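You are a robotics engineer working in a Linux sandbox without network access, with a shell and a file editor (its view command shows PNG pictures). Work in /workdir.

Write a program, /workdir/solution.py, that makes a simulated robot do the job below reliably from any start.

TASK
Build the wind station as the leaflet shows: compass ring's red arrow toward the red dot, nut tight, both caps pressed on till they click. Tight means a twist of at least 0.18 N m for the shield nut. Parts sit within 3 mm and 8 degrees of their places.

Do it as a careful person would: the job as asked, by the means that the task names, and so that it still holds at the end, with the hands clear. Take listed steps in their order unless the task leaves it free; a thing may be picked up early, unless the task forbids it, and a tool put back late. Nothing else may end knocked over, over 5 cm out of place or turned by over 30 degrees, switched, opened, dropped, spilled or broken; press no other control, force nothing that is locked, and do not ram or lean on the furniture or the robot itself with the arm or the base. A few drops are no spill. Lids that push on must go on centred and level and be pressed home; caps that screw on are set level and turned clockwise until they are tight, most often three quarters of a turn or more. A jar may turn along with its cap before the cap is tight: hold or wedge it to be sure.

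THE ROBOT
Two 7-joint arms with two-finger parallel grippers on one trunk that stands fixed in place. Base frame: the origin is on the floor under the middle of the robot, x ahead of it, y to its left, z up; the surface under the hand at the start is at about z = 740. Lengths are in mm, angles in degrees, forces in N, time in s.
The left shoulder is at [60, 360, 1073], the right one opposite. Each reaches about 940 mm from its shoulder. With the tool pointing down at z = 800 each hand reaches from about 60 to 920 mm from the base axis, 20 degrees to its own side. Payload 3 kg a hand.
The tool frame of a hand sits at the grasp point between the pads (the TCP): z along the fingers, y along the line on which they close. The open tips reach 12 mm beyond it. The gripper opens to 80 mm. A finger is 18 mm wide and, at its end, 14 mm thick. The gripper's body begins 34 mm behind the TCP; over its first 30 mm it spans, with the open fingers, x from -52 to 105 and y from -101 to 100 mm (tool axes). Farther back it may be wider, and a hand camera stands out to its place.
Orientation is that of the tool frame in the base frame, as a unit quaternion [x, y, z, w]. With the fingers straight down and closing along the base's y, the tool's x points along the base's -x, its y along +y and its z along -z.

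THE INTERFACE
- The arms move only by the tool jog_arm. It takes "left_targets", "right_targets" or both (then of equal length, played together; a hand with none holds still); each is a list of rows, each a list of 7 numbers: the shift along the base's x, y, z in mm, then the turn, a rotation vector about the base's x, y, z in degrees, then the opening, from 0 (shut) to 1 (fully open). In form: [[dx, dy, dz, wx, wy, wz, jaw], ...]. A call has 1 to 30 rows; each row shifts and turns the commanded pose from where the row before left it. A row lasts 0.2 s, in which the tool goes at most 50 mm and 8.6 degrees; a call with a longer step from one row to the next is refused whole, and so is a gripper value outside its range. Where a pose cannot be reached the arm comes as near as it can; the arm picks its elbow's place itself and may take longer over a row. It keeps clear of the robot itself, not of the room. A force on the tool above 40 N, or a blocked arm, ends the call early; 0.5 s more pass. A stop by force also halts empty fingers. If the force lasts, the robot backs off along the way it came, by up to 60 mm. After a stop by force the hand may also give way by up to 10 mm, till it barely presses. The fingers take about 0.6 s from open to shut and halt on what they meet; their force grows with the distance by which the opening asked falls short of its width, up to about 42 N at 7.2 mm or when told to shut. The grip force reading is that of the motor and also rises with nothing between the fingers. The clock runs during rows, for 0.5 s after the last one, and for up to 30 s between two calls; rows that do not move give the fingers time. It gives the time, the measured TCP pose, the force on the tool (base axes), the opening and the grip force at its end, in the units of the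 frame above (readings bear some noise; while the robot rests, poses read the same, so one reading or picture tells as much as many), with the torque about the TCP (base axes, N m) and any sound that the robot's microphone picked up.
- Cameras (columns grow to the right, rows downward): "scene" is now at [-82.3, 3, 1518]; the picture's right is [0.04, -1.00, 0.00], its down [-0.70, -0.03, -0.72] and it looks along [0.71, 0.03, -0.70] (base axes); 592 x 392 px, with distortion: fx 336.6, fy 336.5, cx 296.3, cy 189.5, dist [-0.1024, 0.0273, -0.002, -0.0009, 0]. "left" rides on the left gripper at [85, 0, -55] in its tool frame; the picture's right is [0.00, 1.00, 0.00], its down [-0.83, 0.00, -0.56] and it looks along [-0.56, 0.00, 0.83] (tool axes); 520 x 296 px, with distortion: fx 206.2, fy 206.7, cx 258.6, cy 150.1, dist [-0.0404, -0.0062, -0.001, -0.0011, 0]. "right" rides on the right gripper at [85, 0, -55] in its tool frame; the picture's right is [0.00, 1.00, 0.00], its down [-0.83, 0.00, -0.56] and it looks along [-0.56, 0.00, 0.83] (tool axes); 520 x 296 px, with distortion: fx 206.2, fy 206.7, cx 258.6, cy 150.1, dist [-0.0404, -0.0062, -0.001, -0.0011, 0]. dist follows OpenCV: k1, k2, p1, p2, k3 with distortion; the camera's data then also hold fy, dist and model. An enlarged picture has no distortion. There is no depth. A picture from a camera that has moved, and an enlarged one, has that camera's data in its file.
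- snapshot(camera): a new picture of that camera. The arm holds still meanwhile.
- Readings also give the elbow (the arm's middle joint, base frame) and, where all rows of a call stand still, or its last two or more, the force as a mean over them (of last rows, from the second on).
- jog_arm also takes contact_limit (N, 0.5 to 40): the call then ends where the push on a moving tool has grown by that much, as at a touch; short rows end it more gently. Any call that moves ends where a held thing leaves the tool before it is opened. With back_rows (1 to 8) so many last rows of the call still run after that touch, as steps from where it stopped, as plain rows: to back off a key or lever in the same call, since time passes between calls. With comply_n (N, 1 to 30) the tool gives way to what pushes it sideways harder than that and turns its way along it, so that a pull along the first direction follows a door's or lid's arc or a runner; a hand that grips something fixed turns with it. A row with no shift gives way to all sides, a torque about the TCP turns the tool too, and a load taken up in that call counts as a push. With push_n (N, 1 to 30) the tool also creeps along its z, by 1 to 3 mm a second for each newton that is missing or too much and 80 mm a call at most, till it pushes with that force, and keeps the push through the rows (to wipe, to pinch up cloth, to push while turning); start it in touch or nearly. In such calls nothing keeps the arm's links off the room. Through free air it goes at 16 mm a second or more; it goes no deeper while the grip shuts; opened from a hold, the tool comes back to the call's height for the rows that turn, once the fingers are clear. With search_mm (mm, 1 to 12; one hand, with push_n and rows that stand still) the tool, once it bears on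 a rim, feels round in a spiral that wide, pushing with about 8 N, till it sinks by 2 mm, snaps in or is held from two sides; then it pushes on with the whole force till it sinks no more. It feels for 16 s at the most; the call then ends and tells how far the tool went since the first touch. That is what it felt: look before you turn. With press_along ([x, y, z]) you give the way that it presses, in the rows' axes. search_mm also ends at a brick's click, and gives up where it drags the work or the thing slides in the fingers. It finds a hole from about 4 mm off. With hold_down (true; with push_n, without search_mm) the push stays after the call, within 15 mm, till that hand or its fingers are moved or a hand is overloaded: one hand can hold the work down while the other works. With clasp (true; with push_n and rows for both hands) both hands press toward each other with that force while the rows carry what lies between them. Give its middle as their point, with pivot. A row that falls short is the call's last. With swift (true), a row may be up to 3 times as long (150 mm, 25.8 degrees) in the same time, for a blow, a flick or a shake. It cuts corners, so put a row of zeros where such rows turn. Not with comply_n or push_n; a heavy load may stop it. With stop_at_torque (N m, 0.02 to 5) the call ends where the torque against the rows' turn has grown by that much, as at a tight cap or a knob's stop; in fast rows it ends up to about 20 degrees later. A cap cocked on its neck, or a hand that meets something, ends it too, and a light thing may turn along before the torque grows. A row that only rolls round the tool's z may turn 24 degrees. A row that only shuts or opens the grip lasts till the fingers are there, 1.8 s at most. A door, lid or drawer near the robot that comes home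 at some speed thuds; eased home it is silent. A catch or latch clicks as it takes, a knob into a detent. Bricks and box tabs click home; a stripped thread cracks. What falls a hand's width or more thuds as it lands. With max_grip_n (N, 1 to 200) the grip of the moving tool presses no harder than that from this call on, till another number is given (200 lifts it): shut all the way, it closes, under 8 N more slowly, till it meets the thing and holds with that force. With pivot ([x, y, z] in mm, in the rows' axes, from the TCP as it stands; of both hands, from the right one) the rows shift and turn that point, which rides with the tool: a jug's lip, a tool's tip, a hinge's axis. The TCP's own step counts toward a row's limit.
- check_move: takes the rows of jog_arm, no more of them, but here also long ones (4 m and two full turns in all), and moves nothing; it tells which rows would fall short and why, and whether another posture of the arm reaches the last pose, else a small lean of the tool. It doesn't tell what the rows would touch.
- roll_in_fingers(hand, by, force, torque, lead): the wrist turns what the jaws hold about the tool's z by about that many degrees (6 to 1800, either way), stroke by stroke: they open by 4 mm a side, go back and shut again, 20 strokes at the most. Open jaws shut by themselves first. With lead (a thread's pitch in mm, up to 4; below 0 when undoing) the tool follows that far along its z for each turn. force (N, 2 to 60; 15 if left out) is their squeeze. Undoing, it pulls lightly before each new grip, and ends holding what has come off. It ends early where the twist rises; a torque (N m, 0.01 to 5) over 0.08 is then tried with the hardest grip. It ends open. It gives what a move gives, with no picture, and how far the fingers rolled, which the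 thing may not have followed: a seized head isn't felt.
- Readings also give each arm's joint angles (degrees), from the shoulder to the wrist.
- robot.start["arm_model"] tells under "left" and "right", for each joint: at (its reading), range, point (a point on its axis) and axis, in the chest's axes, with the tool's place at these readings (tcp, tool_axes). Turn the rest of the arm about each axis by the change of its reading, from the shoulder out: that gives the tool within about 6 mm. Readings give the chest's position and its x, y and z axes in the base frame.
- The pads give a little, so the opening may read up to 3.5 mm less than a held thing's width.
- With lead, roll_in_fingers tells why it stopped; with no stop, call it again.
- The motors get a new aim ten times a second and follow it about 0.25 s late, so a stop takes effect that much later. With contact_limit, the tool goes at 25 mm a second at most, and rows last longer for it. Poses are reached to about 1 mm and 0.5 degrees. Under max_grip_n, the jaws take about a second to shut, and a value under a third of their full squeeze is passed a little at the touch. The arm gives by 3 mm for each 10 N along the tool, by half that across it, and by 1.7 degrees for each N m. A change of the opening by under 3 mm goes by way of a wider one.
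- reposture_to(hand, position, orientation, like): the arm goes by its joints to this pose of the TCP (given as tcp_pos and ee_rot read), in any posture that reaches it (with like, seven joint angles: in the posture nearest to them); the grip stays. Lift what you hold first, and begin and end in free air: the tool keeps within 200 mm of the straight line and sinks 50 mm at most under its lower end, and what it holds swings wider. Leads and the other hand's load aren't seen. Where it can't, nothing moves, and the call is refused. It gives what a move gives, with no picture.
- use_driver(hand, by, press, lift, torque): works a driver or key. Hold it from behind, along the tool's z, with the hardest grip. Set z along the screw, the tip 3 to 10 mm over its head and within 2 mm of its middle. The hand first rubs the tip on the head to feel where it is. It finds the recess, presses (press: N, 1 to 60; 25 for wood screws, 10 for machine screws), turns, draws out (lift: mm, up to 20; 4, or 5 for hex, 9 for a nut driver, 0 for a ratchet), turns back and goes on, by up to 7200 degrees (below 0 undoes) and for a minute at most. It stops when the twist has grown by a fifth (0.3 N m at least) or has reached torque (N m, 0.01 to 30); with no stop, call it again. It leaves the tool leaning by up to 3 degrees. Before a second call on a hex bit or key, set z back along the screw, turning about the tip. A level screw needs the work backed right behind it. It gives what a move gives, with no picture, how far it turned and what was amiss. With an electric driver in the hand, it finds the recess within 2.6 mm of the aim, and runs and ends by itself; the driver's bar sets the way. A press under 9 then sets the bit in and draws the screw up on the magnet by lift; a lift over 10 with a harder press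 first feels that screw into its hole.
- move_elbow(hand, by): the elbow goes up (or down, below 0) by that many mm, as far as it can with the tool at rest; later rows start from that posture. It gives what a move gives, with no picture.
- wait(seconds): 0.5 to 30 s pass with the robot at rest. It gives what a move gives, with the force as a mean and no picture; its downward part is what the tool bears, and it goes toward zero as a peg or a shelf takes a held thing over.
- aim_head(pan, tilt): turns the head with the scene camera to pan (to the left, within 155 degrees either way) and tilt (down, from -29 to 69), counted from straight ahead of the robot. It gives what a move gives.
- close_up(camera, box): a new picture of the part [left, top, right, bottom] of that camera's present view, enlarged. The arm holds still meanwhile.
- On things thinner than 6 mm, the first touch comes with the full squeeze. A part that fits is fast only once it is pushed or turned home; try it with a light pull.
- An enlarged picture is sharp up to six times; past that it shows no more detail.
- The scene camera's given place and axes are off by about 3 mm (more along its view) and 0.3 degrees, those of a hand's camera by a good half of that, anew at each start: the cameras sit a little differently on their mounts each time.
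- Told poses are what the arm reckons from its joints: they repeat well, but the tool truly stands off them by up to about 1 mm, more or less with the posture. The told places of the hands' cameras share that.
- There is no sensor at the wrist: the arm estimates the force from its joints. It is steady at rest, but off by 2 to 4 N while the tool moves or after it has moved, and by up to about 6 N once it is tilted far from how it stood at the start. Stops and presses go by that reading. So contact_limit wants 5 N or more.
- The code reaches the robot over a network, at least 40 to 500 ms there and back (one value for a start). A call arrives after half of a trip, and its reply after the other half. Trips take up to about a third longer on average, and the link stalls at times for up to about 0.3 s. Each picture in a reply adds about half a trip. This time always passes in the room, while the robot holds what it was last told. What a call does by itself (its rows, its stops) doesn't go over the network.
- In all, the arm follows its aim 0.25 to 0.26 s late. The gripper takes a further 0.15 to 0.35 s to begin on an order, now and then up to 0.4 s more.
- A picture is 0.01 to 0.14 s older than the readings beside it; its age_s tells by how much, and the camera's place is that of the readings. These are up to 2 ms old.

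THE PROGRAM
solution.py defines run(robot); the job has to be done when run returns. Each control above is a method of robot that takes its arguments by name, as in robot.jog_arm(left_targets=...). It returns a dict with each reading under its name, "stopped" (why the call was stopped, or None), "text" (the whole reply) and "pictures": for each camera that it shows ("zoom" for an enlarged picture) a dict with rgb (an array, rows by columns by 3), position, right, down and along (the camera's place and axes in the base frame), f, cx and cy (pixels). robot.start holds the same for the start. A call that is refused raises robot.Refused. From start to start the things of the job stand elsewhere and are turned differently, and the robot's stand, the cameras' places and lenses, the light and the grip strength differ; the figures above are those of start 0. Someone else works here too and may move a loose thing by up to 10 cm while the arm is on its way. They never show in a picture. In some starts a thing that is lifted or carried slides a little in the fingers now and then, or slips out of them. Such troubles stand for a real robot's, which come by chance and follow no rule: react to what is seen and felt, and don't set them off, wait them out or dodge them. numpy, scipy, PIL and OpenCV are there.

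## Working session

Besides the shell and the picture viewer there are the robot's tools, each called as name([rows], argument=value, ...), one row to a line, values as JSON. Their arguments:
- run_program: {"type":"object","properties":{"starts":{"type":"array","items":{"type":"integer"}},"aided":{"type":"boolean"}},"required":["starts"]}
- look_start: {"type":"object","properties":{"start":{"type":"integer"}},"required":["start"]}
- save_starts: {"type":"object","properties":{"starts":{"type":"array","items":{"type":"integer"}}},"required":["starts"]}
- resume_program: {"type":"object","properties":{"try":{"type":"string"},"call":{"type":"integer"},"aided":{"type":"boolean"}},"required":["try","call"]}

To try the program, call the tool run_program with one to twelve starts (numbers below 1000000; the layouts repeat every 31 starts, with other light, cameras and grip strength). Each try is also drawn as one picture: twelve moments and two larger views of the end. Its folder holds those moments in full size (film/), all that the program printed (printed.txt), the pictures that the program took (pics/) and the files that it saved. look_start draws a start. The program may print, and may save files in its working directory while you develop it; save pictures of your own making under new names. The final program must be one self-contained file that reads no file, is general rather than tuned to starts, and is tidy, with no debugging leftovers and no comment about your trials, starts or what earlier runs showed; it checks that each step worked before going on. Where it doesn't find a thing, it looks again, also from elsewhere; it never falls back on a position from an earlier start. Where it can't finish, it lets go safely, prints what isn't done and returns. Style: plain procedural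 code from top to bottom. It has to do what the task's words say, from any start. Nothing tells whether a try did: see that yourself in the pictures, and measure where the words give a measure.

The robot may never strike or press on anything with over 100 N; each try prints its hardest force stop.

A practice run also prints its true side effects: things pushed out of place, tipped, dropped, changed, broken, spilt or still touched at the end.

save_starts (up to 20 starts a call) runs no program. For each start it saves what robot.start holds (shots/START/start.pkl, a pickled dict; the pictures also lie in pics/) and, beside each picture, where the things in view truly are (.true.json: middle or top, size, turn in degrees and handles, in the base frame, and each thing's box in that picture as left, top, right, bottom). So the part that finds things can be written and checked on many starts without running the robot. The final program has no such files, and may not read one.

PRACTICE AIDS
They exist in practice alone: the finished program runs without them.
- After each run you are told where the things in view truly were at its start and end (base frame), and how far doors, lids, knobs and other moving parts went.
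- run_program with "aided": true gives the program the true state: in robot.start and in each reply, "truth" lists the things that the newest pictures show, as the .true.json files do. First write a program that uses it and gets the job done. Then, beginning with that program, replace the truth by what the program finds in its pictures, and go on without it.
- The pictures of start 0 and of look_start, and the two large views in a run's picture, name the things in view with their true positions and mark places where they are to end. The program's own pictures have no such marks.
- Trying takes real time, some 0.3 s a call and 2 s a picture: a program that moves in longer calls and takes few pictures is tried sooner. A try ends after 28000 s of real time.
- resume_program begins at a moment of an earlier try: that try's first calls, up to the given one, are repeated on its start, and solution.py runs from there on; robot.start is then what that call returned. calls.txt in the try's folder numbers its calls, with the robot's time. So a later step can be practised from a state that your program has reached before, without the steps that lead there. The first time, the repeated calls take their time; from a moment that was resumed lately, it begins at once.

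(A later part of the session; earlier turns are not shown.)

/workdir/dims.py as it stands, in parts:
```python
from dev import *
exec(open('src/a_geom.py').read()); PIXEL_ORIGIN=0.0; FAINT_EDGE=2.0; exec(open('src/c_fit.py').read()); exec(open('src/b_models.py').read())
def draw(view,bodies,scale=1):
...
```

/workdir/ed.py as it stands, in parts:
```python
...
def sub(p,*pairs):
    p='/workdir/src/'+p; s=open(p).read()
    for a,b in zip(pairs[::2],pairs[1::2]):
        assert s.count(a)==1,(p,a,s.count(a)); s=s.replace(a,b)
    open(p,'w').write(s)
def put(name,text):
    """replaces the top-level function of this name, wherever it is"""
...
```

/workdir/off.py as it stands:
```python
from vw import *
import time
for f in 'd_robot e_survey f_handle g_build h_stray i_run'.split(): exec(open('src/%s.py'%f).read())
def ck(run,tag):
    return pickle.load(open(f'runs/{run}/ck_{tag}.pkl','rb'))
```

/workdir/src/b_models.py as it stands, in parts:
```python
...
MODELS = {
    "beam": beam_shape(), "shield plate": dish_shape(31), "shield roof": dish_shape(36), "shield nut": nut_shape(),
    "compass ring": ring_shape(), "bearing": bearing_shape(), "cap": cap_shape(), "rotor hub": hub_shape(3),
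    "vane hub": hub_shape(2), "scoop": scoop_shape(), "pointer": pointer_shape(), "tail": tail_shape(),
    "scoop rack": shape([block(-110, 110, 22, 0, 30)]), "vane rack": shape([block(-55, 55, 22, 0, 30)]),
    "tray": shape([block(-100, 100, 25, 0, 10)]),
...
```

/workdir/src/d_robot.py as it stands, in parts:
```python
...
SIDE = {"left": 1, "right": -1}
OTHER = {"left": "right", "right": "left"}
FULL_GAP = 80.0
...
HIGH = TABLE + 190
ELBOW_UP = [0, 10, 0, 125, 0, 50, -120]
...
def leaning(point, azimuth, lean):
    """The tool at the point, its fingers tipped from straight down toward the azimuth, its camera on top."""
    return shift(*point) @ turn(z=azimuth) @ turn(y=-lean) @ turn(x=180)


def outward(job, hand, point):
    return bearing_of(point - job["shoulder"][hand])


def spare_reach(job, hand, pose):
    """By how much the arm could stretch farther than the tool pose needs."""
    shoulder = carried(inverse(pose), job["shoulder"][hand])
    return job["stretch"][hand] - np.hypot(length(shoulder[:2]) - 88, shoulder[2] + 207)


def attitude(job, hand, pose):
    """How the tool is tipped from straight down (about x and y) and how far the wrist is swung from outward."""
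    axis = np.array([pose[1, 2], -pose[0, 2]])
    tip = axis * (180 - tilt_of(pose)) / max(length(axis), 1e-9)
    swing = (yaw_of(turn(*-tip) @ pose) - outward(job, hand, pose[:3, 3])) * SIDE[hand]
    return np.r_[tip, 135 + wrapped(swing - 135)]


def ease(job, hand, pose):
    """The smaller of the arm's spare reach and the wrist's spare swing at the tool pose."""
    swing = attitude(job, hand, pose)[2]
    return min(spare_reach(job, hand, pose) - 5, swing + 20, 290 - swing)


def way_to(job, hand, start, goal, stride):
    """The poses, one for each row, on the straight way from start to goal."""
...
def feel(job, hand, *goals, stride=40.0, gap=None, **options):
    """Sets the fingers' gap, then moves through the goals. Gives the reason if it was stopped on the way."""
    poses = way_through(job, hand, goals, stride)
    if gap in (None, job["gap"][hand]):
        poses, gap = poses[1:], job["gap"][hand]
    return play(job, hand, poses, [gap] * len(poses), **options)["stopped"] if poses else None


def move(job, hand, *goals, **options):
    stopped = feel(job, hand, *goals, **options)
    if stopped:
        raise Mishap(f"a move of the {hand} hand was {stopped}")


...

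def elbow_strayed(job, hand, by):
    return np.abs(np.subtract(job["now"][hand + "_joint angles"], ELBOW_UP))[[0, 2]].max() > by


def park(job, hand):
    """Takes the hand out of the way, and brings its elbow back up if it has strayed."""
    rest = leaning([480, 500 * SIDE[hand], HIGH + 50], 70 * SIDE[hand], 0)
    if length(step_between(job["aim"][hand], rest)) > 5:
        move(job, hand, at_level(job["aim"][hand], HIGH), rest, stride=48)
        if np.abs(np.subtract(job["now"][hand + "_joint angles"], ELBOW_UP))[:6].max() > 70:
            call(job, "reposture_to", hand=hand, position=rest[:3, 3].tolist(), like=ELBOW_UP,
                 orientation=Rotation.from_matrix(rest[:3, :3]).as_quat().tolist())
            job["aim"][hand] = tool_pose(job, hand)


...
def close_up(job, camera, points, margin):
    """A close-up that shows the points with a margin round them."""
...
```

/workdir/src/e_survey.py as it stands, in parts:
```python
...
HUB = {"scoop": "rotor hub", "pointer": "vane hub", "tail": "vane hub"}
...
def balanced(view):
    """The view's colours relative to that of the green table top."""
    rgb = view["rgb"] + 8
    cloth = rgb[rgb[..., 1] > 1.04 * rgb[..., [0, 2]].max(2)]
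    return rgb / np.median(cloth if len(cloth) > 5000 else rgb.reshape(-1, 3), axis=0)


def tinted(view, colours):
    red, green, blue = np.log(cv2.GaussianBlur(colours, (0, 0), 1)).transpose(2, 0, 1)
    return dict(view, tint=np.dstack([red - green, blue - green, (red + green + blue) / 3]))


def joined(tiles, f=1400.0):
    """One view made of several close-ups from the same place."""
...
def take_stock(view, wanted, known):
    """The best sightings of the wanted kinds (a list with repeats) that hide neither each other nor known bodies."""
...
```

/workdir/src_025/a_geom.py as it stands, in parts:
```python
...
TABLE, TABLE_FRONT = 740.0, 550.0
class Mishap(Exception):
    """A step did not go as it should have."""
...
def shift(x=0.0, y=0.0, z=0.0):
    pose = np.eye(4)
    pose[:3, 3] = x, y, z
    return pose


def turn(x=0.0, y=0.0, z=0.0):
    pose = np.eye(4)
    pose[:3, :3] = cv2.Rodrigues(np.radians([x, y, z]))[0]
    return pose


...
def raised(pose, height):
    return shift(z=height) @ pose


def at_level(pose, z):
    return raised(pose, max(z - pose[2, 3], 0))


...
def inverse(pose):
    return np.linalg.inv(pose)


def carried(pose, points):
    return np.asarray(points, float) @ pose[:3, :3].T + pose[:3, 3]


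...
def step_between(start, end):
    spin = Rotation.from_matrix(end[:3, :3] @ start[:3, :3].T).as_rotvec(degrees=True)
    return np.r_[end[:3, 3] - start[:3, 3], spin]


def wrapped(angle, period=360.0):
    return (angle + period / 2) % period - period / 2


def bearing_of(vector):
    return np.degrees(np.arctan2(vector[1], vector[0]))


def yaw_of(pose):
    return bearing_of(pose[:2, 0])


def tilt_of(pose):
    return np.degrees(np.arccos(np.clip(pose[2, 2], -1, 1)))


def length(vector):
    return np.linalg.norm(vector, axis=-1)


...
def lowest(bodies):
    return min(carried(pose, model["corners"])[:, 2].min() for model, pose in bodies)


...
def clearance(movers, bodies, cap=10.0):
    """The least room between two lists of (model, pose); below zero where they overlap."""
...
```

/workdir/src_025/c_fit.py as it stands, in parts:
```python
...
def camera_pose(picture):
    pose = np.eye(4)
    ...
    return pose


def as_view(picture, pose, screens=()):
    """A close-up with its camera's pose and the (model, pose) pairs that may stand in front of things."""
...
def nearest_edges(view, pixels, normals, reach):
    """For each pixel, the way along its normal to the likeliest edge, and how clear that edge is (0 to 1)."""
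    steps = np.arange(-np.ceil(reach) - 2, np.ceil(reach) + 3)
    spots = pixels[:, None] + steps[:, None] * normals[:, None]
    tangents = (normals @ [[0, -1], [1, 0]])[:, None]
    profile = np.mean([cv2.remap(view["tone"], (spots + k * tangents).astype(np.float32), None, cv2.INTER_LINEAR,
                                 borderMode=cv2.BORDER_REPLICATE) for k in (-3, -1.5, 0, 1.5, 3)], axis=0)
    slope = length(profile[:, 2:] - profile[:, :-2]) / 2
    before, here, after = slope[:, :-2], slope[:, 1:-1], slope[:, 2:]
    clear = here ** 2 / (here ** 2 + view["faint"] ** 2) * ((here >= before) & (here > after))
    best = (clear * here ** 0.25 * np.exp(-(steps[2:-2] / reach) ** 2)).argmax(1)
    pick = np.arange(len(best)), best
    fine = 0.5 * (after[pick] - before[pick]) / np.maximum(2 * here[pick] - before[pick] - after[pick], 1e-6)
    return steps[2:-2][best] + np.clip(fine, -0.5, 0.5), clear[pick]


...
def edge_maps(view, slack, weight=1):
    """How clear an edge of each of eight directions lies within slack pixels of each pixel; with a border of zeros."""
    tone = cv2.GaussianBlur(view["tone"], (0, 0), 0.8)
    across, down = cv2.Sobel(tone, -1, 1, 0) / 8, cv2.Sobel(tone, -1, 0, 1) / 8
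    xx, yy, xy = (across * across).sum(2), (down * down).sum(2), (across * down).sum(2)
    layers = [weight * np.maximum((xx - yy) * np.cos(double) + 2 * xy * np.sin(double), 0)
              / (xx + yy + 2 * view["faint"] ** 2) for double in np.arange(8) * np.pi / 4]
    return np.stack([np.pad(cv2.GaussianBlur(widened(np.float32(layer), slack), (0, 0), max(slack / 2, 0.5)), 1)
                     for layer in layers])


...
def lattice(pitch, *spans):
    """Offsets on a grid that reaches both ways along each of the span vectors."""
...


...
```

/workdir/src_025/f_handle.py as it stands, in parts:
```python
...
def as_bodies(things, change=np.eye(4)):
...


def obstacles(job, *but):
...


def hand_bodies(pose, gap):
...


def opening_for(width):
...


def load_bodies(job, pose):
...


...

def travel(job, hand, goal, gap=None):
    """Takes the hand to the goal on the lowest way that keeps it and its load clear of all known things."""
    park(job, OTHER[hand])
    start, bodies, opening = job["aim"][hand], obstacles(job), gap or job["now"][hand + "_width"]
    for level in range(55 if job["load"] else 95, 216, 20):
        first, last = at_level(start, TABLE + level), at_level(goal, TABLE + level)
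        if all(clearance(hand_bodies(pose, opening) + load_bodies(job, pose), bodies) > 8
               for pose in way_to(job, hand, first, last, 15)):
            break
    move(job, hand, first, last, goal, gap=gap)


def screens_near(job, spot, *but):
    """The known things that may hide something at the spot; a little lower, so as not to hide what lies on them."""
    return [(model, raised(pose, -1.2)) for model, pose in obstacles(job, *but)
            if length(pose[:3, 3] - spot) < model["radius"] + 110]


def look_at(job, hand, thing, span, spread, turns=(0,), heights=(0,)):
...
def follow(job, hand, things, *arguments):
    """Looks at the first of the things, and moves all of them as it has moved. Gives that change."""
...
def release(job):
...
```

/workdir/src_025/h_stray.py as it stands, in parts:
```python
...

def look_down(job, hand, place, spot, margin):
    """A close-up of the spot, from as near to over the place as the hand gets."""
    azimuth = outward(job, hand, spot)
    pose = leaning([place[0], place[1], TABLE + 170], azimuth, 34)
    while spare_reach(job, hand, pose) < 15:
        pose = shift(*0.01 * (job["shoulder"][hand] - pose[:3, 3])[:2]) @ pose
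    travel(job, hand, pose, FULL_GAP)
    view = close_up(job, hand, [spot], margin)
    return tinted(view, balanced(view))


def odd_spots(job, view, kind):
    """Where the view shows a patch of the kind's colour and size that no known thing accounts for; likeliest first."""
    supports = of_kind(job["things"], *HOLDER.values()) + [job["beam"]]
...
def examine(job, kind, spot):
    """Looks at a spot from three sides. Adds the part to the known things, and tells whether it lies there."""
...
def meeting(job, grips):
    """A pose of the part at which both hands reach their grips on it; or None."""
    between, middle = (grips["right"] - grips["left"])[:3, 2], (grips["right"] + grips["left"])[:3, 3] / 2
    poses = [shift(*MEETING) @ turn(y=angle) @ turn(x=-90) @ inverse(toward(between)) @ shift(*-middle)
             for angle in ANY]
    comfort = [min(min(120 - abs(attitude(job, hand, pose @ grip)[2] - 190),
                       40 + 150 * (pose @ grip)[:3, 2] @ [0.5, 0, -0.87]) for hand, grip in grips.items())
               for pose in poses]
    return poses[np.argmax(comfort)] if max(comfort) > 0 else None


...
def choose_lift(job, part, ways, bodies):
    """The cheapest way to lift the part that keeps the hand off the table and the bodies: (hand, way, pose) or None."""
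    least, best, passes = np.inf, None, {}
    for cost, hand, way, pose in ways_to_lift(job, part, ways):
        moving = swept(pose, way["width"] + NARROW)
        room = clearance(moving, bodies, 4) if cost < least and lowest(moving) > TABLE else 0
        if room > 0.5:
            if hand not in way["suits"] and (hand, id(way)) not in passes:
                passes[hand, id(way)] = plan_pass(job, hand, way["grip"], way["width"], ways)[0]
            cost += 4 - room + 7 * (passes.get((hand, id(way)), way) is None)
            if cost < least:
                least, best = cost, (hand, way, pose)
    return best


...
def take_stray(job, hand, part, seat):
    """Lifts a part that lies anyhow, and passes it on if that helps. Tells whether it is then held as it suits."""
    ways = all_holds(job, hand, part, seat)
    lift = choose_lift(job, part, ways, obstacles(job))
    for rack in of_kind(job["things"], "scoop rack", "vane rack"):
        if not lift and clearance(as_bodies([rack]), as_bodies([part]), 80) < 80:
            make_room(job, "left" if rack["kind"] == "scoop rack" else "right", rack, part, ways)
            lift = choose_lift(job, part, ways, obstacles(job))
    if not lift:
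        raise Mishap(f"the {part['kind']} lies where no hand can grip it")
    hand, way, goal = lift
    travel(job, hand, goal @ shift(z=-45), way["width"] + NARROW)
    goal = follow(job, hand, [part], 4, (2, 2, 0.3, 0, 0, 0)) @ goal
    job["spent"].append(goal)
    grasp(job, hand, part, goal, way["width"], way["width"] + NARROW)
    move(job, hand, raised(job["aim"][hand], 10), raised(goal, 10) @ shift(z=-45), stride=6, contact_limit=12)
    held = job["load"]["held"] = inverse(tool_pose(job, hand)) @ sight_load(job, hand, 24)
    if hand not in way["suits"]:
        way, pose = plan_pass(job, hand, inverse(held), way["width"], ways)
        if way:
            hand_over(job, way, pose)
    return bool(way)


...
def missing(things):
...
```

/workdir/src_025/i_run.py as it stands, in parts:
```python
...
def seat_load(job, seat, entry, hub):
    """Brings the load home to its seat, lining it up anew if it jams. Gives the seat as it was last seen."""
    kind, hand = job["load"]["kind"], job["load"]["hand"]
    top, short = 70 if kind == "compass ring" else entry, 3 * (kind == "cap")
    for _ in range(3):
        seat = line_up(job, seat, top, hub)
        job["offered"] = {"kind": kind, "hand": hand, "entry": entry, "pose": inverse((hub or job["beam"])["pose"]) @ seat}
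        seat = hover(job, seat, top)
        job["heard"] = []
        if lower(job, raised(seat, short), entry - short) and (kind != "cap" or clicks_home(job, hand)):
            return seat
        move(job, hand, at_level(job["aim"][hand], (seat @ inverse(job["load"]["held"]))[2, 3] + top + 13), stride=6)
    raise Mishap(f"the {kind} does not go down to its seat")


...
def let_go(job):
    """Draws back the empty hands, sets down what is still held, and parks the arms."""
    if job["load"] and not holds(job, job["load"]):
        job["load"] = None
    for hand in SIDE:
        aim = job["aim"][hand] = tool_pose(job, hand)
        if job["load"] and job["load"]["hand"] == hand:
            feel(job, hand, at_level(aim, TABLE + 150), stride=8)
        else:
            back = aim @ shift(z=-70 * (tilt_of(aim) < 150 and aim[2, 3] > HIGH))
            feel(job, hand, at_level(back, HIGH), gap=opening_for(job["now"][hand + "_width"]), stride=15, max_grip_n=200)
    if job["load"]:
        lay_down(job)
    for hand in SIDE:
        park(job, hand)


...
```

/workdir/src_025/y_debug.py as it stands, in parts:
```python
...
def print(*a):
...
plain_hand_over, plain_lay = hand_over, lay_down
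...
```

```bash
cd /workdir && python3 - <<'E'
from ed import *
put('elbow_strayed','''
def elbow_strayed(job, hand, by):
    return np.abs(np.subtract(job["now"][hand + "_joint angles"], ELBOW_UP))[[0, 2, 4]].max() > by
''')
sub('d_robot.py','''        if np.abs(np.subtract(job["now"][hand + "_joint angles"], ELBOW_UP))[:6].max() > 70:
''','''        if elbow_strayed(job, hand, 45):
''')
put('travel','''
def travel(job, hand, goal, gap=None):
    """Takes the hand to the goal on the lowest way that keeps it and its load clear of all known things."""
    park(job, OTHER[hand])
    bodies, opening = obstacles(job), gap or job["now"][hand + "_width"]
    for again in (False, True):
        if again or elbow_strayed(job, hand, 125):
            park(job, hand)
        for level in range(55 if job["load"] else 95, 216, 20):
            first, last = at_level(job["aim"][hand], TABLE + level), at_level(goal, TABLE + level)
            if all(clearance(hand_bodies(pose, opening) + load_bodies(job, pose), bodies) > 8
                   for pose in way_to(job, hand, first, last, 15)):
                break
        move(job, hand, first, last, goal, gap=gap)
        if length(step_between(job["aim"][hand], goal)) < 12:
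            return
    raise Mishap(f"the {hand} arm falls short of where it should go")
''')
put('look_down','''
def look_down(job, hand, place, spot, margin):
    """A close-up of the spot, from as near to over the place as the arm gets without folding up or stretching."""
    shoulder = job["shoulder"][hand][:2]
    line = place[:2] - shoulder
    for reach in np.arange(max(length(line), 570), 0, -8):
        pose = leaning([*shoulder + reach * line / length(line), TABLE + 170], outward(job, hand, spot), 34)
        if spare_reach(job, hand, pose) > 15:
            break
    travel(job, hand, pose, FULL_GAP)
    view = close_up(job, hand, [spot], margin)
    return tinted(view, balanced(view))
''')
sub('h_stray.py','''        room = clearance(moving, bodies, 4) if cost < least and lowest(moving) > TABLE else 0
''','''        room = clearance(moving, bodies, min(2 * (lowest(moving) - TABLE - 1.2), 4)) if cost < least else 0
''','''    goal = follow(job, hand, [part], 4, (2, 2, 0.3, 0, 0, 0)) @ goal
''','''    goal = at_level(follow(job, hand, [part], 4, (2, 2, 0.3, 0.3, 0.3, 0.3)) @ goal, goal[2, 3])
''','''    comfort = [min(min(120 - abs(attitude(job, hand, pose @ grip)[2] - 190),
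                       40 + 150 * (pose @ grip)[:3, 2] @ [0.5, 0, -0.87]) for hand, grip in grips.items())
               for pose in poses]
''','''    comfort = [min(min(120 - abs(attitude(job, hand, pose @ grip)[2] - 190), spare_reach(job, hand, pose @ grip),
                       40 + 150 * (pose @ grip)[:3, 2] @ [0.5, 0, -0.87]) for hand, grip in grips.items())
               for pose in poses]
''')
E
grep -n "lay_down" src/*.py; cat d30.py | head -40; awk '/^STEP /{on=($2==17)} on' runs/025_start94/printed.txt | grep -a -A9 HANDOVER | sed 's/F\[.*q\[/q[/; s/, /,/g' | cut -c1-150 | head -24
```

```text
src/f_handle.py:293:def lay_down(job):
src/i_run.py:25:        if not examine(job, kind, lay_down(job)):
src/i_run.py:116:        lay_down(job)
src/y_debug.py:169:plain_hand_over, plain_lay = hand_over, lay_down
src/y_debug.py:178:def lay_down(job):
import os; os.environ['OMP_NUM_THREADS']='1'; os.environ['OPENBLAS_NUM_THREADS']='1'
from off import *
import sys,multiprocessing as mp
def state(name,kind,pose,known):
    job=ck('018_start'+name.split('/')[0],'end'); B=known[0][1]
    job.update(homes={},beam={'kind':'beam','pose':B},mounted=[],spent=[],lifted=kind,offered=None,load=None)
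    gone=set()
    for _,action,*a in STEPS:
        if action is not mount: continue
        hand,k,n=(a+[1])[:3]; post=0 if k.startswith('shield') else -POST_X*SIDE[hand]
        if k in HUB:
            axis=carried(B,[post,0,73]); seat=shift(*axis)@turn(z=outward(job,hand,axis)+12*SIDE[hand])@shift(SOCKET_X,0,SOCKET_Z)
        else: seat=B@shift(post,0,SEATS[k][0]+PLATE_PITCH*(n-1)*(k=='shield plate'))@turn(z=-90)
        if k==kind: break
        if k not in HUB: job['mounted'].append({'kind':k,'pose':seat})
        gone.add(k)
    part={'kind':kind,'pose':pose,'doubted':True}
    job['things']=[{'kind':a,'pose':p,'doubted':False} for a,p in known[1:] if a not in gone]+[part]
    return job,hand,part,seat
def one(a):
    name,kind,pose,known=a; job,hand,part,seat=state(*a); t=time.time()
    o='%s %s %s t%.0f: '%(name,kind[-6:],pose[:3,3].astype(int).tolist(),tilt_of(pose))
    if tilt_of(pose)<7 and choose_grip(job,list(SIDE),[part],seat)['merit']>=1: return None
    return o+plan_it(job,hand,part,seat)+' %.0fs'%(time.time()-t)
def plan_it(job,hand,part,seat):
    import off
    ways=all_holds(job,hand,part,seat); o=['']
    lift=choose_lift(job,part,ways,obstacles(job))
    def slide(job,hand,rack,enough):
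        g,gap,b,e=plan_slide(job,hand,rack,enough); o[0]+='slide gap%.0f %s '%(gap,(inverse(rack['pose'])@e)[:2,3].round().tolist()); displace([rack]+in_rack(job,rack),e@inverse(rack['pose']))
    off.slide_rack=slide
    for rack in of_kind(job["things"], "scoop rack", "vane rack"):
        if not lift and clearance(as_bodies([rack]), as_bodies([part]), 80) < 80:
            try: make_room(job, "left" if rack["kind"] == "scoop rack" else "right", rack, part, ways)
            except Mishap as e: o[0]+='NO SLIDE '
            lift = choose_lift(job, part, ways, obstacles(job))
    o=o[0]
    if not lift: return o+'NO LIFT'
    h,way,goal=lift
    o+='%s w%.0f lean%.0f'%(h[0],way['width'],180-tilt_of(goal))
HANDOVER scoop right [-9.69 -0.55 10.51 | y-93.4 p0.5 r76.9]
 1643.7 r jog [674.3,118.6,1000.9] q[22,61,32,38,-13,87,-86]  
 1647.7 r jog [674.8,-13.3,1004.2] q[-9,62,40,62,39,94,-13]  
 1652.0 l jog [721.8,83.5,1008.4] q[0,78,22,25,51,115,-116]  
        >> left hand out of reach,approached as far as the arm can: row 15 (row 15: the arm is stretched; short by 20.0 mm and 0.0 degrees)
   FIT 180 scoop 0.80 [-5.92 14.95 94.98 | y0.7 p-23.5 r179.0] d=[0.2,-0.7,-0.1,-1.1,-2.6,0.3] none
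 1654.1 l jog [712.6,50.0,1003.3] q[-1,70,24,40,52,108,-121]  
PLAN left scoop [685.93 12.63 996.62 | y2.1 p77.5 r129.7] w 12.8 grip [-1.02 0.00 15.99 | y0.0 p-21.0 r180.0]
 1657.8 l jog [686.1,14.0,996.8] q[0,62,24,56,53,101,-126] {'contact_limit': 9} 
 1658.9 l jog [685.9,12.9,996.5] q[0,62,24,56,53,101,-126]  
```

```bash
cd /workdir && python3 - <<'E'
from ed import *
put('lay_down','''
def lay_down(job, side):
    """Sets the load down as near to upright as the grip allows, by choice on that side of the table. Gives the spot."""
    load, bodies, options = job["load"], obstacles(job), []
    hand, held, model = load["hand"], load["held"], MODELS[load["kind"]]
    can_stand = load["kind"] not in HUB and tilt_of(held) > 70
    lean, roll = (min(180 - tilt_of(held), 48), -bearing_of(held[:3, 2])) if can_stand else (10, 0)
    spots = lattice(40, np.array([60, 0, 0]), np.array([0, 480, 0])) + [TABLE_FRONT + 140, 0, TABLE]
    for spot, aside in itertools.product(spots, (20, -20, 55)):
        tool = leaning(spot, outward(job, hand, spot) + aside * SIDE[hand], lean) @ turn(z=roll)
        moving = hand_bodies(tool, opening_for(load["width"])) + load_bodies(job, tool)
        place = shift(*spot - np.r_[carried(tool @ held, model["middle"])[:2], lowest(moving)])
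        if min(ease(job, hand, place @ tool), ease(job, hand, raised(place @ tool, 50))) > 5:
            room = clearance([(body, place @ pose) for body, pose in moving], bodies, 30)
            options += [(room - length(spot - spots.mean(0) - [0, 150 * side, 0]) / 20, place @ tool)] * (room > 4)
    if not options:
        raise Mishap(f"there is no room to set the {load['kind']} down")
    tool = max(options, key=lambda option: option[0])[1]
    travel(job, hand, raised(tool, 30))
    feel(job, hand, raised(tool, 0.8), stride=4, contact_limit=6)
    release(job)
    return carried(tool @ held, model["middle"])
'''.replace('* (room > 4)','* bool(room > 4)'))
sub('i_run.py','examine(job, kind, lay_down(job))','examine(job, kind, lay_down(job, SIDE[hand]))','        lay_down(job)\n','        lay_down(job, SIDE[job["load"]["hand"]])\n')
sub('y_debug.py','def lay_down(job):\n    r = plain_lay(job)','def lay_down(job, side):\n    r = plain_lay(job, side)')
E
(time python3 d30.py) 2>&1 | cut -c1-120 | tail -50
```

```text
33/9 earing [727, 94, 746] t180: l w22 lean0 > pass lean30 9s
36/9 earing [773, 83, 746] t177: l w22 lean3 > pass lean30 16s
38/7 earing [758, 109, 741] t9: l w22 lean6 4s
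42/9 earing [727, 109, 748] t67: l w22 lean9 > lay down 8s
62/7 earing [753, 10, 747] t91: l w22 lean16 > lay down 11s
42/5 cap [689, 10, 755] t179: l w21 lean1 > pass lean30 2s
62/3 cap [695, 29, 749] t90: l w21 lean15 > pass lean30 8s
33/2 ointer [766, -320, 745] t91: r w8 lean1 > lay down 6s
36/2 ointer [962, -230, 751] t179: NO LIFT 4s
38/1 ointer [835, -235, 745] t90: r w8 lean15 > lay down 4s
40/2 ointer [878, -229, 754] t19: NO LIFT 10s
42/2 ointer [884, -243, 751] t180: r w8 lean30 > lay down 2s
33/3 scoop [751, 290, 777] t86: slide gap45 [30.0, -30.0] l w24 lean5 > lay down 17s
36/1 scoop [686, 252, 747] t93: r w42 lean22 > pass lean27 3s
36/3 scoop [770, 185, 746] t91: l w8 lean2 > lay down 9s
38/0 scoop [826, 207, 747] t88: l w24 lean0 > lay down 7s
40/1 scoop [748, 119, 749] t108: r w8 lean27 > pass lean21 2s
40/3 scoop [810, 128, 777] t35: NO LIFT 2s
42/1 scoop [889, 158, 747] t77: NO LIFT 5s
42/3 scoop [928, 2, 748] t90: NO LIFT 2s
62/0 scoop [815, 131, 776] t36: NO LIFT 2s
62/1 scoop [793, 169, 747] t93: l w42 lean23 > lay down 12s
36/4  plate [771, -53, 754] t30: r w19 lean1 4s
38/2  plate [770, -75, 755] t30: r w19 lean0 3s
42/4  plate [797, -34, 765] t10: r w19 lean10 4s
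38/8 d roof [762, -207, 755] t27: r w19 lean4 3s
40/8 d roof [763, -135, 753] t24: r w19 lean6 4s
42/10 d roof [773, -138, 756] t30: r w19 lean2 3s
33/0 tail [885, -190, 746] t91: NO LIFT 2s
36/0 tail [907, -177, 747] t90: NO LIFT 1s
40/0 tail [920, -291, 746] t88: NO LIFT 3s
42/0 tail [840, -310, 747] t90: r w24 lean4 > lay down 2s
36/8 ne hub [669, -277, 748] t90: r w18 lean0 > pass lean30 2s
38/6 ne hub [709, -194, 748] t90: r w18 lean0 > pass lean30 2s
62/6 ne hub [753, -204, 749] t90: r w18 lean0 > pass lean30 2s

real	1m33.808s
user	3m4.004s
sys	0m0.185s
```

```bash
cd /workdir && python3 d30.py > /tmp/new.txt; mv src src_new && cp -r src_025 src && python3 d30.py > /tmp/old.txt; rm -r src && mv src_new src; diff <(sed 's/ [0-9]*s$//' /tmp/old.txt) <(sed 's/ [0-9]*s$//' /tmp/new.txt) | grep "^[<>]" | cut -c1-100
```

```text
< 36/9 earing [773, 83, 746] t177: l w22 lean18 > pass lean30
< 38/7 earing [758, 109, 741] t9: l w22 lean21
< 42/9 earing [727, 109, 748] t67: l w22 lean10 > lay down
> 36/9 earing [773, 83, 746] t177: l w22 lean3 > pass lean30
> 38/7 earing [758, 109, 741] t9: l w22 lean6
> 42/9 earing [727, 109, 748] t67: l w22 lean9 > lay down
< 62/3 cap [695, 29, 749] t90: l w21 lean16 > pass lean30
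< 33/2 ointer [766, -320, 745] t91: r w24 lean1 > lay down
> 62/3 cap [695, 29, 749] t90: l w21 lean15 > pass lean30
> 33/2 ointer [766, -320, 745] t91: r w8 lean1 > lay down
< 36/3 scoop [770, 185, 746] t91: l w8 lean3 > lay down
< 38/0 scoop [826, 207, 747] t88: l w24 lean2 > lay down
> 36/3 scoop [770, 185, 746] t91: l w8 lean2 > lay down
> 38/0 scoop [826, 207, 747] t88: l w24 lean0 > lay down
< 62/1 scoop [793, 169, 747] t93: l w8 lean14 > lay down
> 62/1 scoop [793, 169, 747] t93: l w42 lean23 > lay down
< 40/0 tail [920, -291, 746] t88: slide gap34 [-105.0, 0.0] r w8 lean32 > lay down
< 42/0 tail [840, -310, 747] t90: r w24 lean26 > lay down
> 40/0 tail [920, -291, 746] t88: NO LIFT
> 42/0 tail [840, -310, 747] t90: r w24 lean4 > lay down
```

```bash
cd /workdir && ls runs/025_start95/pics | wc -l; ls runs/025_start95/pics | head -8; cat runs/025_start95/pics/$(ls runs/025_start95/pics | grep json | sed -n 6p); cat vw.py | head -40
```

```text
460
000_left.json
000_left.png
000_right.json
000_right.png
000_scene.json
000_scene.png
004_zoom.json
004_zoom.png
{"position": [-81.2, -7.3, 1520.3], "right": [-0.0857, -0.9963, -0.0001], "down": [-0.6761, 0.0582, -0.7345], "along": [0.7318, -0.0629, -0.6786], "f": 1421.0, "cx": 865.5, "cy": 74.9, "age_s": 0.034}from dims import *
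def views(run):
    out={}
    for r in pickle.load(open(f'runs/{run}/views.pkl','rb')):
        v=as_view({'rgb':r['rgb'],'f':r['f'],'cx':r['centre'][0],'cy':r['centre'][1]},r['pose'],
                  [(MODELS[k] if k in MODELS else finger_shape(2*(h[1]-25.5)),p) for k,h,p in r['screens']])
        v.update(fit=r['fit'],guess=r['guess'],kind=r['kind'],tool=r['tool']); out[r['n']]=v
    return out
def P(pose):
    r = Rotation.from_matrix(pose[:3, :3]).as_euler("ZYX", degrees=True)
    return "[%.2f %.2f %.2f | y%.1f p%.1f r%.1f]" % (*pose[:3, 3], *r)
```

```bash
cd /workdir && cat > d35.py <<'E'
import os; os.environ['OMP_NUM_THREADS']='1'; os.environ['OPENBLAS_NUM_THREADS']='1'
from off import *
import sys,json,glob,multiprocessing as mp
from PIL import Image
cv2.setNumThreads(1)
def surveys(run):
    F=sorted(glob.glob(f'runs/{run}/pics/*_zoom.json'),key=lambda f:int(os.path.basename(f).split('_')[0]))
    F=[f for f in F if json.load(open(f))['position'][2]>1400]
    return [F[i:i+6] for i in range(0,len(F)-5,6)]
def overview(run,files):
    fix=ck(run,'04')['fix']['scene']; T=[]
    for f in files:
        p=json.load(open(f)); p['rgb']=np.array(Image.open(f[:-5]+'.png').convert('RGB')); T.append(as_view(p,camera_pose(p)@fix))
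    return joined(T)
def one(a):
    run,i,files=a; view=overview(run,files); known=as_bodies([ck(run,'04')['beam']])
    H=take_stock(view,['scoop rack','tray'],known); H+=take_stock(view,['vane rack'],known+as_bodies(H))
    o='%s %d '%(run[-8:],i)+' '.join('%s%s%.0f'%(h['kind'][0],h['pose'][:2,3].astype(int).tolist(),wrapped(yaw_of(h['pose']),180)) for h in sorted(H,key=lambda h:h['kind']))
    if i==0: o+=' parts %d'%len(take_stock(view,missing([]),known))
    return o
if __name__=='__main__':
    D=[]
    for d in sorted(glob.glob('runs/%s*'%sys.argv[1])):
        run=d[5:]; S=surveys(run); D+=[(run,i,S[i]) for i in sorted({0,len(S)-1})]
    for r in mp.Pool(2).imap(one,D,1): print(r,flush=True)
E
python3 d35.py 025
```

```text
start100 0 s[869, 308]27 t[639, -27]84 v[868, -284]-3 parts 17
start100 17 s[866, 310]28 t[639, -27]84 v[863, -282]-4
start101 0 s[848, 296]12 t[626, -36]-87 v[826, -368]23 parts 17
start101 5 s[747, 275]12 t[626, -35]-87 v[825, -369]23
start102 0 s[711, 283]11 t[636, -22]83 v[861, -272]32 parts 17
start102 4 s[711, 283]11 t[636, -22]83 v[861, -272]32
start103 0 s[784, 303]10 t[632, 4]80 v[854, -292]0 parts 17
start103 11 s[752, 295]10 t[632, 4]80 v[811, -291]1
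start104 0 s[746, 251]11 t[616, 9]-89 v[801, -385]21 parts 17
start104 5 s[746, 251]11 t[616, 9]-89 v[801, -385]21
_start93 0 s[784, 292]12 t[629, -14]82 v[943, -265]-16 parts 17
_start93 6 s[757, 281]12 t[629, -13]82 v[808, -252]-9
_start94 0 s[734, 269]-8 t[604, -1]-85 v[882, -317]30 parts 17
_start94 12 s[666, 278]-8 t[604, -1]-85 v[852, -329]30
_start95 0 s[709, 268]15 t[627, -2]-84 v[931, -350]-3 parts 17
_start95 10 s[651, 224]15 t[627, -1]-84 v[931, -349]-3
_start96 0 s[825, 294]3 t[633, -17]88 v[875, -257]-11 parts 17
_start96 9 s[745, 291]3 t[633, -17]88 v[728, -229]-10
_start97 0 s[785, 252]-10 t[626, -38]87 v[891, -360]11 parts 17
_start97 5 s[757, 255]-10 t[626, -38]87 v[836, -372]11
_start98 0 s[801, 309]-29 t[607, -12]-87 v[883, -349]37 parts 17
_start98 7 s[723, 353]-29 t[607, -12]-87 v[876, -358]37
_start99 0 s[721, 297]-35 t[629, 0]-87 v[878, -260]10 parts 17
_start99 6 s[721, 297]-35 t[629, 1]-87 v[801, -272]10
```

```bash
cd /workdir && python3 - <<'E'
from ed import *
sub('c_fit.py','''    pick = np.arange(len(best)), best
    fine = 0.5 * (after[pick] - before[pick]) / np.maximum(2 * here[pick] - before[pick] - after[pick], 1e-6)
    return steps[2:-2][best] + np.clip(fine, -0.5, 0.5), clear[pick]''','''    peak = np.arange(len(best)), best
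    fine = 0.5 * (after[peak] - before[peak]) / np.maximum(2 * here[peak] - before[peak] - after[peak], 1e-6)
    return steps[2:-2][best] + np.clip(fine, -0.5, 0.5), clear[peak]''',
'''    across, down = cv2.Sobel(tone, -1, 1, 0) / 8, cv2.Sobel(tone, -1, 0, 1) / 8
    xx, yy, xy = (across * across).sum(2), (down * down).sum(2), (across * down).sum(2)''',
'''    right, down = cv2.Sobel(tone, -1, 1, 0) / 8, cv2.Sobel(tone, -1, 0, 1) / 8
    xx, yy, xy = (right * right).sum(2), (down * down).sum(2), (right * down).sum(2)''')
sub('i_run.py','''        job["offered"] = {"kind": kind, "hand": hand, "entry": entry, "pose": inverse((hub or job["beam"])["pose"]) @ seat}
''','''        job["offered"] = {"kind": kind, "hand": hand, "entry": entry,
                          "pose": inverse((hub or job["beam"])["pose"]) @ seat}
''','''            feel(job, hand, at_level(back, HIGH), gap=opening_for(job["now"][hand + "_width"]), stride=15, max_grip_n=200)
''','''            gap = opening_for(job["now"][hand + "_width"])
            feel(job, hand, at_level(back, HIGH), gap=gap, stride=15, max_grip_n=200)
''')
E
python3 build.py final && python3 lint.py; cat e0.py; python3 build.py e0.py; cat build.py
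```

```text
1887 lines
unused globals: ['run']
long 1224 121
long 1712 121

2097 lines
"""build.py main.py [checkpoint.pkl]  -> solution.py with the debug chunk; build.py final -> the plain program"""
import sys,glob,base64,zlib
parts=[f for f in sorted(glob.glob('/workdir/src/*.py')) if 'y_debug' not in f]
s=''.join(open(f).read().rstrip('\n').lstrip('\n')+'\n\n\n' for f in parts).rstrip('\n')+'\n'
if sys.argv[1]!='final':
    s+=open('/workdir/src/y_debug.py').read()
    if len(sys.argv)>2: s+='\nBLOB=%r\n'%base64.b64encode(zlib.compress(open(sys.argv[2],'rb').read()))
    s+='\n'+open(sys.argv[1]).read()
compile(s,'solution.py','exec')
open('/workdir/solution.py','w').write(s); print(len(s.split('\n')),'lines')
```

run_program(starts=[124,125,126,127,128,129,130,131,132,133,134,135], aided=true)

```text
start 124: the program ran to its end; ended at 1079 s after 530 calls; force stops 0; side effects: none; picture: runs/026_start124/film.png
truly, at the start (base frame, mm): spindle bearing middle [636.0, 63.0, 753.0], turned -98.0 degrees; spindle bearing middle [629.0, 14.0, 753.0], turned -98.0 degrees; rotor hub middle [624.0, 155.0, 752.0], turned -76.0 degrees; wind scoop middle [709.0, 313.0, 775.0], turned 102.0 degrees; wind scoop middle [782.0, 328.0, 775.0], turned 102.0 degrees; wind scoop middle [855.0, 344.0, 775.0], turned 102.0 degrees; compass ring middle [627.0, -185.0, 745.0], turned -45.0 degrees; vane hub middle [658.0, -304.0, 752.0], turned -79.0 degrees; vane tail middle [962.0, -305.0, 785.0], turned -106.0 degrees; vane pointer middle [907.0, -277.0, 768.0], turned -106.0 degrees; shield plate middle [717.0, 106.0, 751.0], turned -82.0 degrees; shield plate middle [731.0, -36.0, 751.0], turned -78.0 degrees; shield plate middle [730.0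, -131.0, 751.0], turned -103.0 degrees; shield roof middle [824.0, -305.0, 751.0], turned -104.0 degrees; spindle cap middle [621.0, -35.0, 758.0], turned -98.0 degrees; spindle cap middle [614.0, -85.0, 758.0], turned -98.0 degrees
truly, at the end (base frame, mm): spindle bearing middle [830.0, 103.0, 809.0], turned -58.0 degrees; spindle bearing middle [829.0, -167.0, 809.0], turned -137.0 degrees; rotor hub middle [826.0, 106.0, 825.0], turned 147.0 degrees; wind scoop middle [883.0, 123.0, 836.0], turned 27.0 degrees; wind scoop middle [786.0, 139.0, 836.0], turned 147.0 degrees; wind scoop middle [821.0, 47.0, 836.0], turned -93.0 degrees; compass ring middle [829.0, -166.0, 783.0], turned 90.0 degrees; vane hub middle [829.0, -167.0, 825.0], turned -91.0 degrees; vane tail middle [829.0, -225.0, 846.0], turned -91.0 degrees; vane pointer middle [830.0, -120.0, 829.0], turned 89.0 degrees; shield plate middle [830.0, -31.0, 812.0], turned -97.0 degrees; shield plate middle [830.0, -32.0, 794.0], turned -79.0 degrees; shield plate middle [830.0, -31.0, 776.0], turned -103.0 degrees; shield roof middle [830.0, -32.0, 830.0], turned -90.0 degrees; spindle cap middle [830.0, 103.0, 846.0], turned -84.0 degrees; spindle cap middle [829.0, -167.0, 846.0], turned -39.0 degrees
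 q[-41, -11, 23, 145, 6, 45, -133] {'seconds': 0.5} 
CHECKPOINT end clock 1079.2




























































































































































































































































































































































































































































































































































































































































































































































































































































































































































































































































































































































































































































































































































































































































































































































































































































































































































































































































































































































































































































































































































































































































































































































































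 TROUBLES [(12, 'a move of the left hand was stopped in row 1 (left hand): the held thing left the tool; th')] step 26

start 125: the program ran to its end; ended at 980 s after 486 calls; force stops 0; side effects: none; picture: runs/026_start125/film.png
truly, at the start (base frame, mm): spindle bearing middle [596.0, 71.0, 753.0], turned -85.0 degrees; spindle bearing middle [600.0, 21.0, 753.0], turned -85.0 degrees; rotor hub middle [613.0, 168.0, 752.0], turned -85.0 degrees; wind scoop middle [665.0, 311.0, 775.0], turned 83.0 degrees; wind scoop middle [740.0, 302.0, 775.0], turned 83.0 degrees; wind scoop middle [814.0, 292.0, 775.0], turned 83.0 degrees; compass ring middle [629.0, -180.0, 745.0], turned -53.0 degrees; vane hub middle [773.0, -390.0, 752.0], turned -59.0 degrees; vane tail middle [928.0, -333.0, 785.0], turned -59.0 degrees; vane pointer middle [870.0, -353.0, 768.0], turned -59.0 degrees; shield plate middle [731.0, 72.0, 751.0], turned -84.0 degrees; shield plate middle [731.0, -24.0, 751.0], turned -81.0 degrees; shield plate middle [736.0, -115.0, 751.0], turned -90.0 degrees; shield roof middle [690.0, -293.0, 751.0], turned -91.0 degrees; spindle cap middle [604.0, -28.0, 758.0], turned -85.0 degrees; spindle cap middle [609.0, -78.0, 758.0], turned -85.0 degrees
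truly, at the end (base frame, mm): spindle bearing middle [831.0, 104.0, 809.0], turned -68.0 degrees; spindle bearing middle [830.0, -166.0, 809.0], turned -122.0 degrees; rotor hub middle [827.0, 106.0, 825.0], turned 148.0 degrees; wind scoop middle [884.0, 125.0, 836.0], turned 28.0 degrees; wind scoop middle [786.0, 139.0, 836.0], turned 148.0 degrees; wind scoop middle [823.0, 47.0, 836.0], turned -92.0 degrees; compass ring middle [831.0, -166.0, 783.0], turned 90.0 degrees; vane hub middle [831.0, -166.0, 825.0], turned -90.0 degrees; vane tail middle [831.0, -225.0, 846.0], turned -90.0 degrees; vane pointer middle [831.0, -120.0, 829.0], turned 90.0 degrees; shield plate middle [831.0, -31.0, 812.0], turned -96.0 degrees; shield plate middle [831.0, -31.0, 794.0], turned -80.0 degrees; shield plate middle [831.0, -31.0, 776.0], turned -90.0 degrees; shield roof middle [831.0, -31.0, 830.0], turned -76.0 degrees; spindle cap middle [831.0, 104.0, 846.0], turned -71.0 degrees; spindle cap middle [830.0, -166.0, 846.0], turned -40.0 degrees
9.8, 980.0] F[2.1, -0.5, 2.5] T[-0.05, 0.11, 0.03] w45.9 g0 q[-18, -10, -1, 145, 0, 45, -128] {'seconds': 0.5} 
CHECKPOINT end clock 979.9












































































































































































































































































































































































































































































































































































































































































































































































































































































































































































































































































































































































































































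















































































































































































































































































































































































































































































































































































































































































































































































































































































































































































































































































































































 TROUBLES [(14, 'the vane hub is not where it was')] step 26

start 126: the program ran to its end; ended at 1326 s after 639 calls; force stops 0; side effects: none; picture: runs/026_start126/film.png
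truly, at the start (base frame, mm): spindle bearing middle [622.0, 71.0, 753.0], turned -84.0 degrees; spindle bearing middle [628.0, 21.0, 753.0], turned -84.0 degrees; rotor hub middle [673.0, 156.0, 752.0], turned -75.0 degrees; wind scoop middle [637.0, 278.0, 775.0], turned 105.0 degrees; wind scoop middle [709.0, 298.0, 775.0], turned 105.0 degrees; wind scoop middle [781.0, 318.0, 775.0], turned 105.0 degrees; compass ring middle [638.0, -157.0, 745.0], turned -82.0 degrees; vane hub middle [619.0, -336.0, 752.0], turned -120.0 degrees; vane tail middle [962.0, -385.0, 785.0], turned -93.0 degrees; vane pointer middle [903.0, -370.0, 768.0], turned -93.0 degrees; shield plate middle [725.0, 48.0, 751.0], turned -92.0 degrees; shield plate middle [730.0, -40.0, 751.0], turned -95.0 degrees; shield plate middle [733.0, -175.0, 751.0], turned -85.0 degrees; shield roof middle [807.0, -294.0, 751.0], turned -89.0 degrees; spindle cap middle [633.0, -29.0, 758.0], turned -84.0 degrees; spindle cap middle [638.0, -79.0, 758.0], turned -84.0 degrees
truly, at the end (base frame, mm): spindle bearing middle [831.0, 101.0, 809.0], turned -78.0 degrees; spindle bearing middle [829.0, -169.0, 809.0], turned -40.0 degrees; rotor hub middle [836.0, 103.0, 825.0], turned 27.0 degrees; wind scoop middle [885.0, 120.0, 836.0], turned 27.0 degrees; wind scoop middle [788.0, 137.0, 836.0], turned 147.0 degrees; wind scoop middle [822.0, 44.0, 836.0], turned -93.0 degrees; compass ring middle [829.0, -169.0, 783.0], turned 89.0 degrees; vane hub middle [829.0, -169.0, 825.0], turned 14.0 degrees; vane tail middle [873.0, -241.0, 762.0], turned -12.0 degrees; vane pointer middle [898.0, -364.0, 768.0], turned -93.0 degrees; shield plate middle [831.0, -34.0, 812.0], turned -107.0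 degrees; shield plate middle [830.0, -34.0, 794.0], turned -94.0 degrees; shield plate middle [830.0, -35.0, 776.0], turned -86.0 degrees; shield roof middle [831.0, -34.0, 830.0], turned -75.0 degrees; spindle cap middle [832.0, 101.0, 846.0], turned -69.0 degrees; spindle cap middle [829.0, -169.0, 846.0], turned -64.0 degrees
















































































































































































































































































































































































































































































































































































































































































































































































































































































































































































































































































































































































































































































































































































































































































































































































































































































































































































































































































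 TROUBLES [(7, 'the shield roof is not where it was'), (12, 'a move of the left hand was stopped in row 5 (left hand): the held thing left the tool; th'), (15, 'a move of the right hand was stopped in row 1 (right hand): the held thing left the tool; '), (20, 'a move of the right hand was stopped in row 15 (right hand): the held thing left the tool;'), (20, 'the tail lies where no hand can grip it'), (20, 'the tail lies where no hand can grip it'), (20, 'the tail lies where no hand can grip it'), (20, 'the tail lies where no hand can grip it'), (20, 'the tail lies where no hand can grip it'), (20, 'the tail lies where no hand can grip it'), 'Not done: the tail, the pointer'] step 25

start 127: the program ran to its end; ended at 1112 s after 528 calls; force stops 0; side effects: none; picture: runs/026_start127/film.png
truly, at the start (base frame, mm): spindle bearing middle [638.0, 56.0, 753.0], turned -92.0 degrees; spindle bearing middle [637.0, 6.0, 753.0], turned -92.0 degrees; rotor hub middle [640.0, 133.0, 752.0], turned -101.0 degrees; wind scoop middle [760.0, 320.0, 775.0], turned 93.0 degrees; wind scoop middle [835.0, 324.0, 775.0], turned 93.0 degrees; wind scoop middle [910.0, 328.0, 775.0], turned 93.0 degrees; compass ring middle [616.0, -183.0, 745.0], turned -54.0 degrees; vane hub middle [645.0, -332.0, 752.0], turned -74.0 degrees; vane tail middle [900.0, -297.0, 785.0], turned -101.0 degrees; vane pointer middle [843.0, -274.0, 768.0], turned -101.0 degrees; shield plate middle [725.0, 48.0, 751.0], turned -89.0 degrees; shield plate middle [722.0, -41.0, 751.0], turned -89.0 degrees; shield plate middle [735.0, -193.0, 751.0], turned -86.0 degrees; shield roof middle [730.0, -299.0, 751.0], turned -89.0 degrees; spindle cap middle [635.0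, -44.0, 758.0], turned -92.0 degrees; spindle cap middle [633.0, -94.0, 758.0], turned -92.0 degrees
truly, at the end (base frame, mm): spindle bearing middle [830.0, 101.0, 809.0], turned -77.0 degrees; spindle bearing middle [829.0, -169.0, 809.0], turned -128.0 degrees; rotor hub middle [834.0, 104.0, 825.0], turned 30.0 degrees; wind scoop middle [882.0, 124.0, 836.0], turned 30.0 degrees; wind scoop middle [784.0, 135.0, 836.0], turned 150.0 degrees; wind scoop middle [823.0, 45.0, 836.0], turned -90.0 degrees; compass ring middle [829.0, -169.0, 783.0], turned 90.0 degrees; vane hub middle [829.0, -169.0, 825.0], turned -92.0 degrees; vane tail middle [828.0, -227.0, 846.0], turned -92.0 degrees; vane pointer middle [830.0, -122.0, 829.0], turned 88.0 degrees; shield plate middle [829.0, -33.0, 812.0], turned -98.0 degrees; shield plate middle [829.0, -34.0, 794.0], turned -90.0 degrees; shield plate middle [829.0, -33.0, 776.0], turned -87.0 degrees; shield roof middle [829.0, -33.0, 830.0], turned -75.0 degrees; spindle cap middle [830.0, 102.0, 846.0], turned -78.0 degrees; spindle cap middle [829.0, -168.0, 846.0], turned -78.0 degrees
980.5] F[-2.2, -0.3, 1.3] T[0.05, -0.1, -0.14] w46.4 g0 q[-45, -12, 27, 145, 8, 46, -134] {'seconds': 0.5} 
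CHECKPOINT end clock 1111.8




























































































































































































































































































































































































































































































































































































































































































































































































































































































































































































































































































































































































































































































































































































































































































































































































































































































































































































































































































































































































































































































































































































































































































































































































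 TROUBLES [(6, 'the shield plate is not where it was')] step 26

start 128: the program ran to its end; ended at 985 s after 487 calls; force stops 0; side effects: none; picture: runs/026_start128/film.png
truly, at the start (base frame, mm): spindle bearing middle [628.0, 37.0, 753.0], turned -94.0 degrees; spindle bearing middle [625.0, -13.0, 753.0], turned -94.0 degrees; rotor hub middle [728.0, 159.0, 752.0], turned -104.0 degrees; wind scoop middle [721.0, 298.0, 775.0], turned 80.0 degrees; wind scoop middle [795.0, 285.0, 775.0], turned 80.0 degrees; wind scoop middle [869.0, 272.0, 775.0], turned 80.0 degrees; compass ring middle [643.0, -198.0, 745.0], turned -52.0 degrees; vane hub middle [578.0, -220.0, 752.0], turned -88.0 degrees; vane tail middle [924.0, -386.0, 785.0], turned -79.0 degrees; vane pointer middle [862.0, -386.0, 768.0], turned -79.0 degrees; shield plate middle [710.0, 50.0, 751.0], turned -92.0 degrees; shield plate middle [734.0, -47.0, 751.0], turned -91.0 degrees; shield plate middle [725.0, -125.0, 751.0], turned -90.0 degrees; shield roof middle [732.0, -300.0, 751.0], turned -68.0 degrees; spindle cap middle [622.0, -63.0, 758.0], turned -94.0 degrees; spindle cap middle [619.0, -113.0, 758.0], turned -94.0 degrees
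truly, at the end (base frame, mm): spindle bearing middle [830.0, 101.0, 809.0], turned -73.0 degrees; spindle bearing middle [829.0, -169.0, 809.0], turned -41.0 degrees; rotor hub middle [830.0, 96.0, 825.0], turned -92.0 degrees; wind scoop middle [883.0, 122.0, 836.0], turned 28.0 degrees; wind scoop middle [785.0, 136.0, 836.0], turned 148.0 degrees; wind scoop middle [822.0, 45.0, 836.0], turned -92.0 degrees; compass ring middle [829.0, -169.0, 783.0], turned 90.0 degrees; vane hub middle [829.0, -169.0, 825.0], turned -91.0 degrees; vane tail middle [828.0, -227.0, 846.0], turned -91.0 degrees; vane pointer middle [830.0, -122.0, 829.0], turned 89.0 degrees; shield plate middle [829.0, -34.0, 812.0], turned -107.0 degrees; shield plate middle [829.0, -34.0, 794.0], turned -92.0 degrees; shield plate middle [829.0, -34.0, 776.0], turned -90.0 degrees; shield roof middle [829.0, -34.0, 830.0], turned -54.0 degrees; spindle cap middle [830.0, 101.0, 846.0], turned -79.0 degrees; spindle cap middle [829.0, -169.0, 846.0], turned -49.0 degrees
ion is built.
  984.5 r wai [480.0, -499.5, 980.7] F[0.9, 0.6, 0.1] T[-0.01, 0.04, 0.08] w46.0 g0 q[-37, -11, 19, 145, 5, 46, -132] {'seconds': 0.5} 
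CHECKPOINT end clock 984.5




























































































































































































































































































































































































































































































































































































































































































































































































































































































































































































































































































































































































































































































































































































































































































































































































































































































































































































































































































































































































































































































































































































































































































































































































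 TROUBLES None step 26

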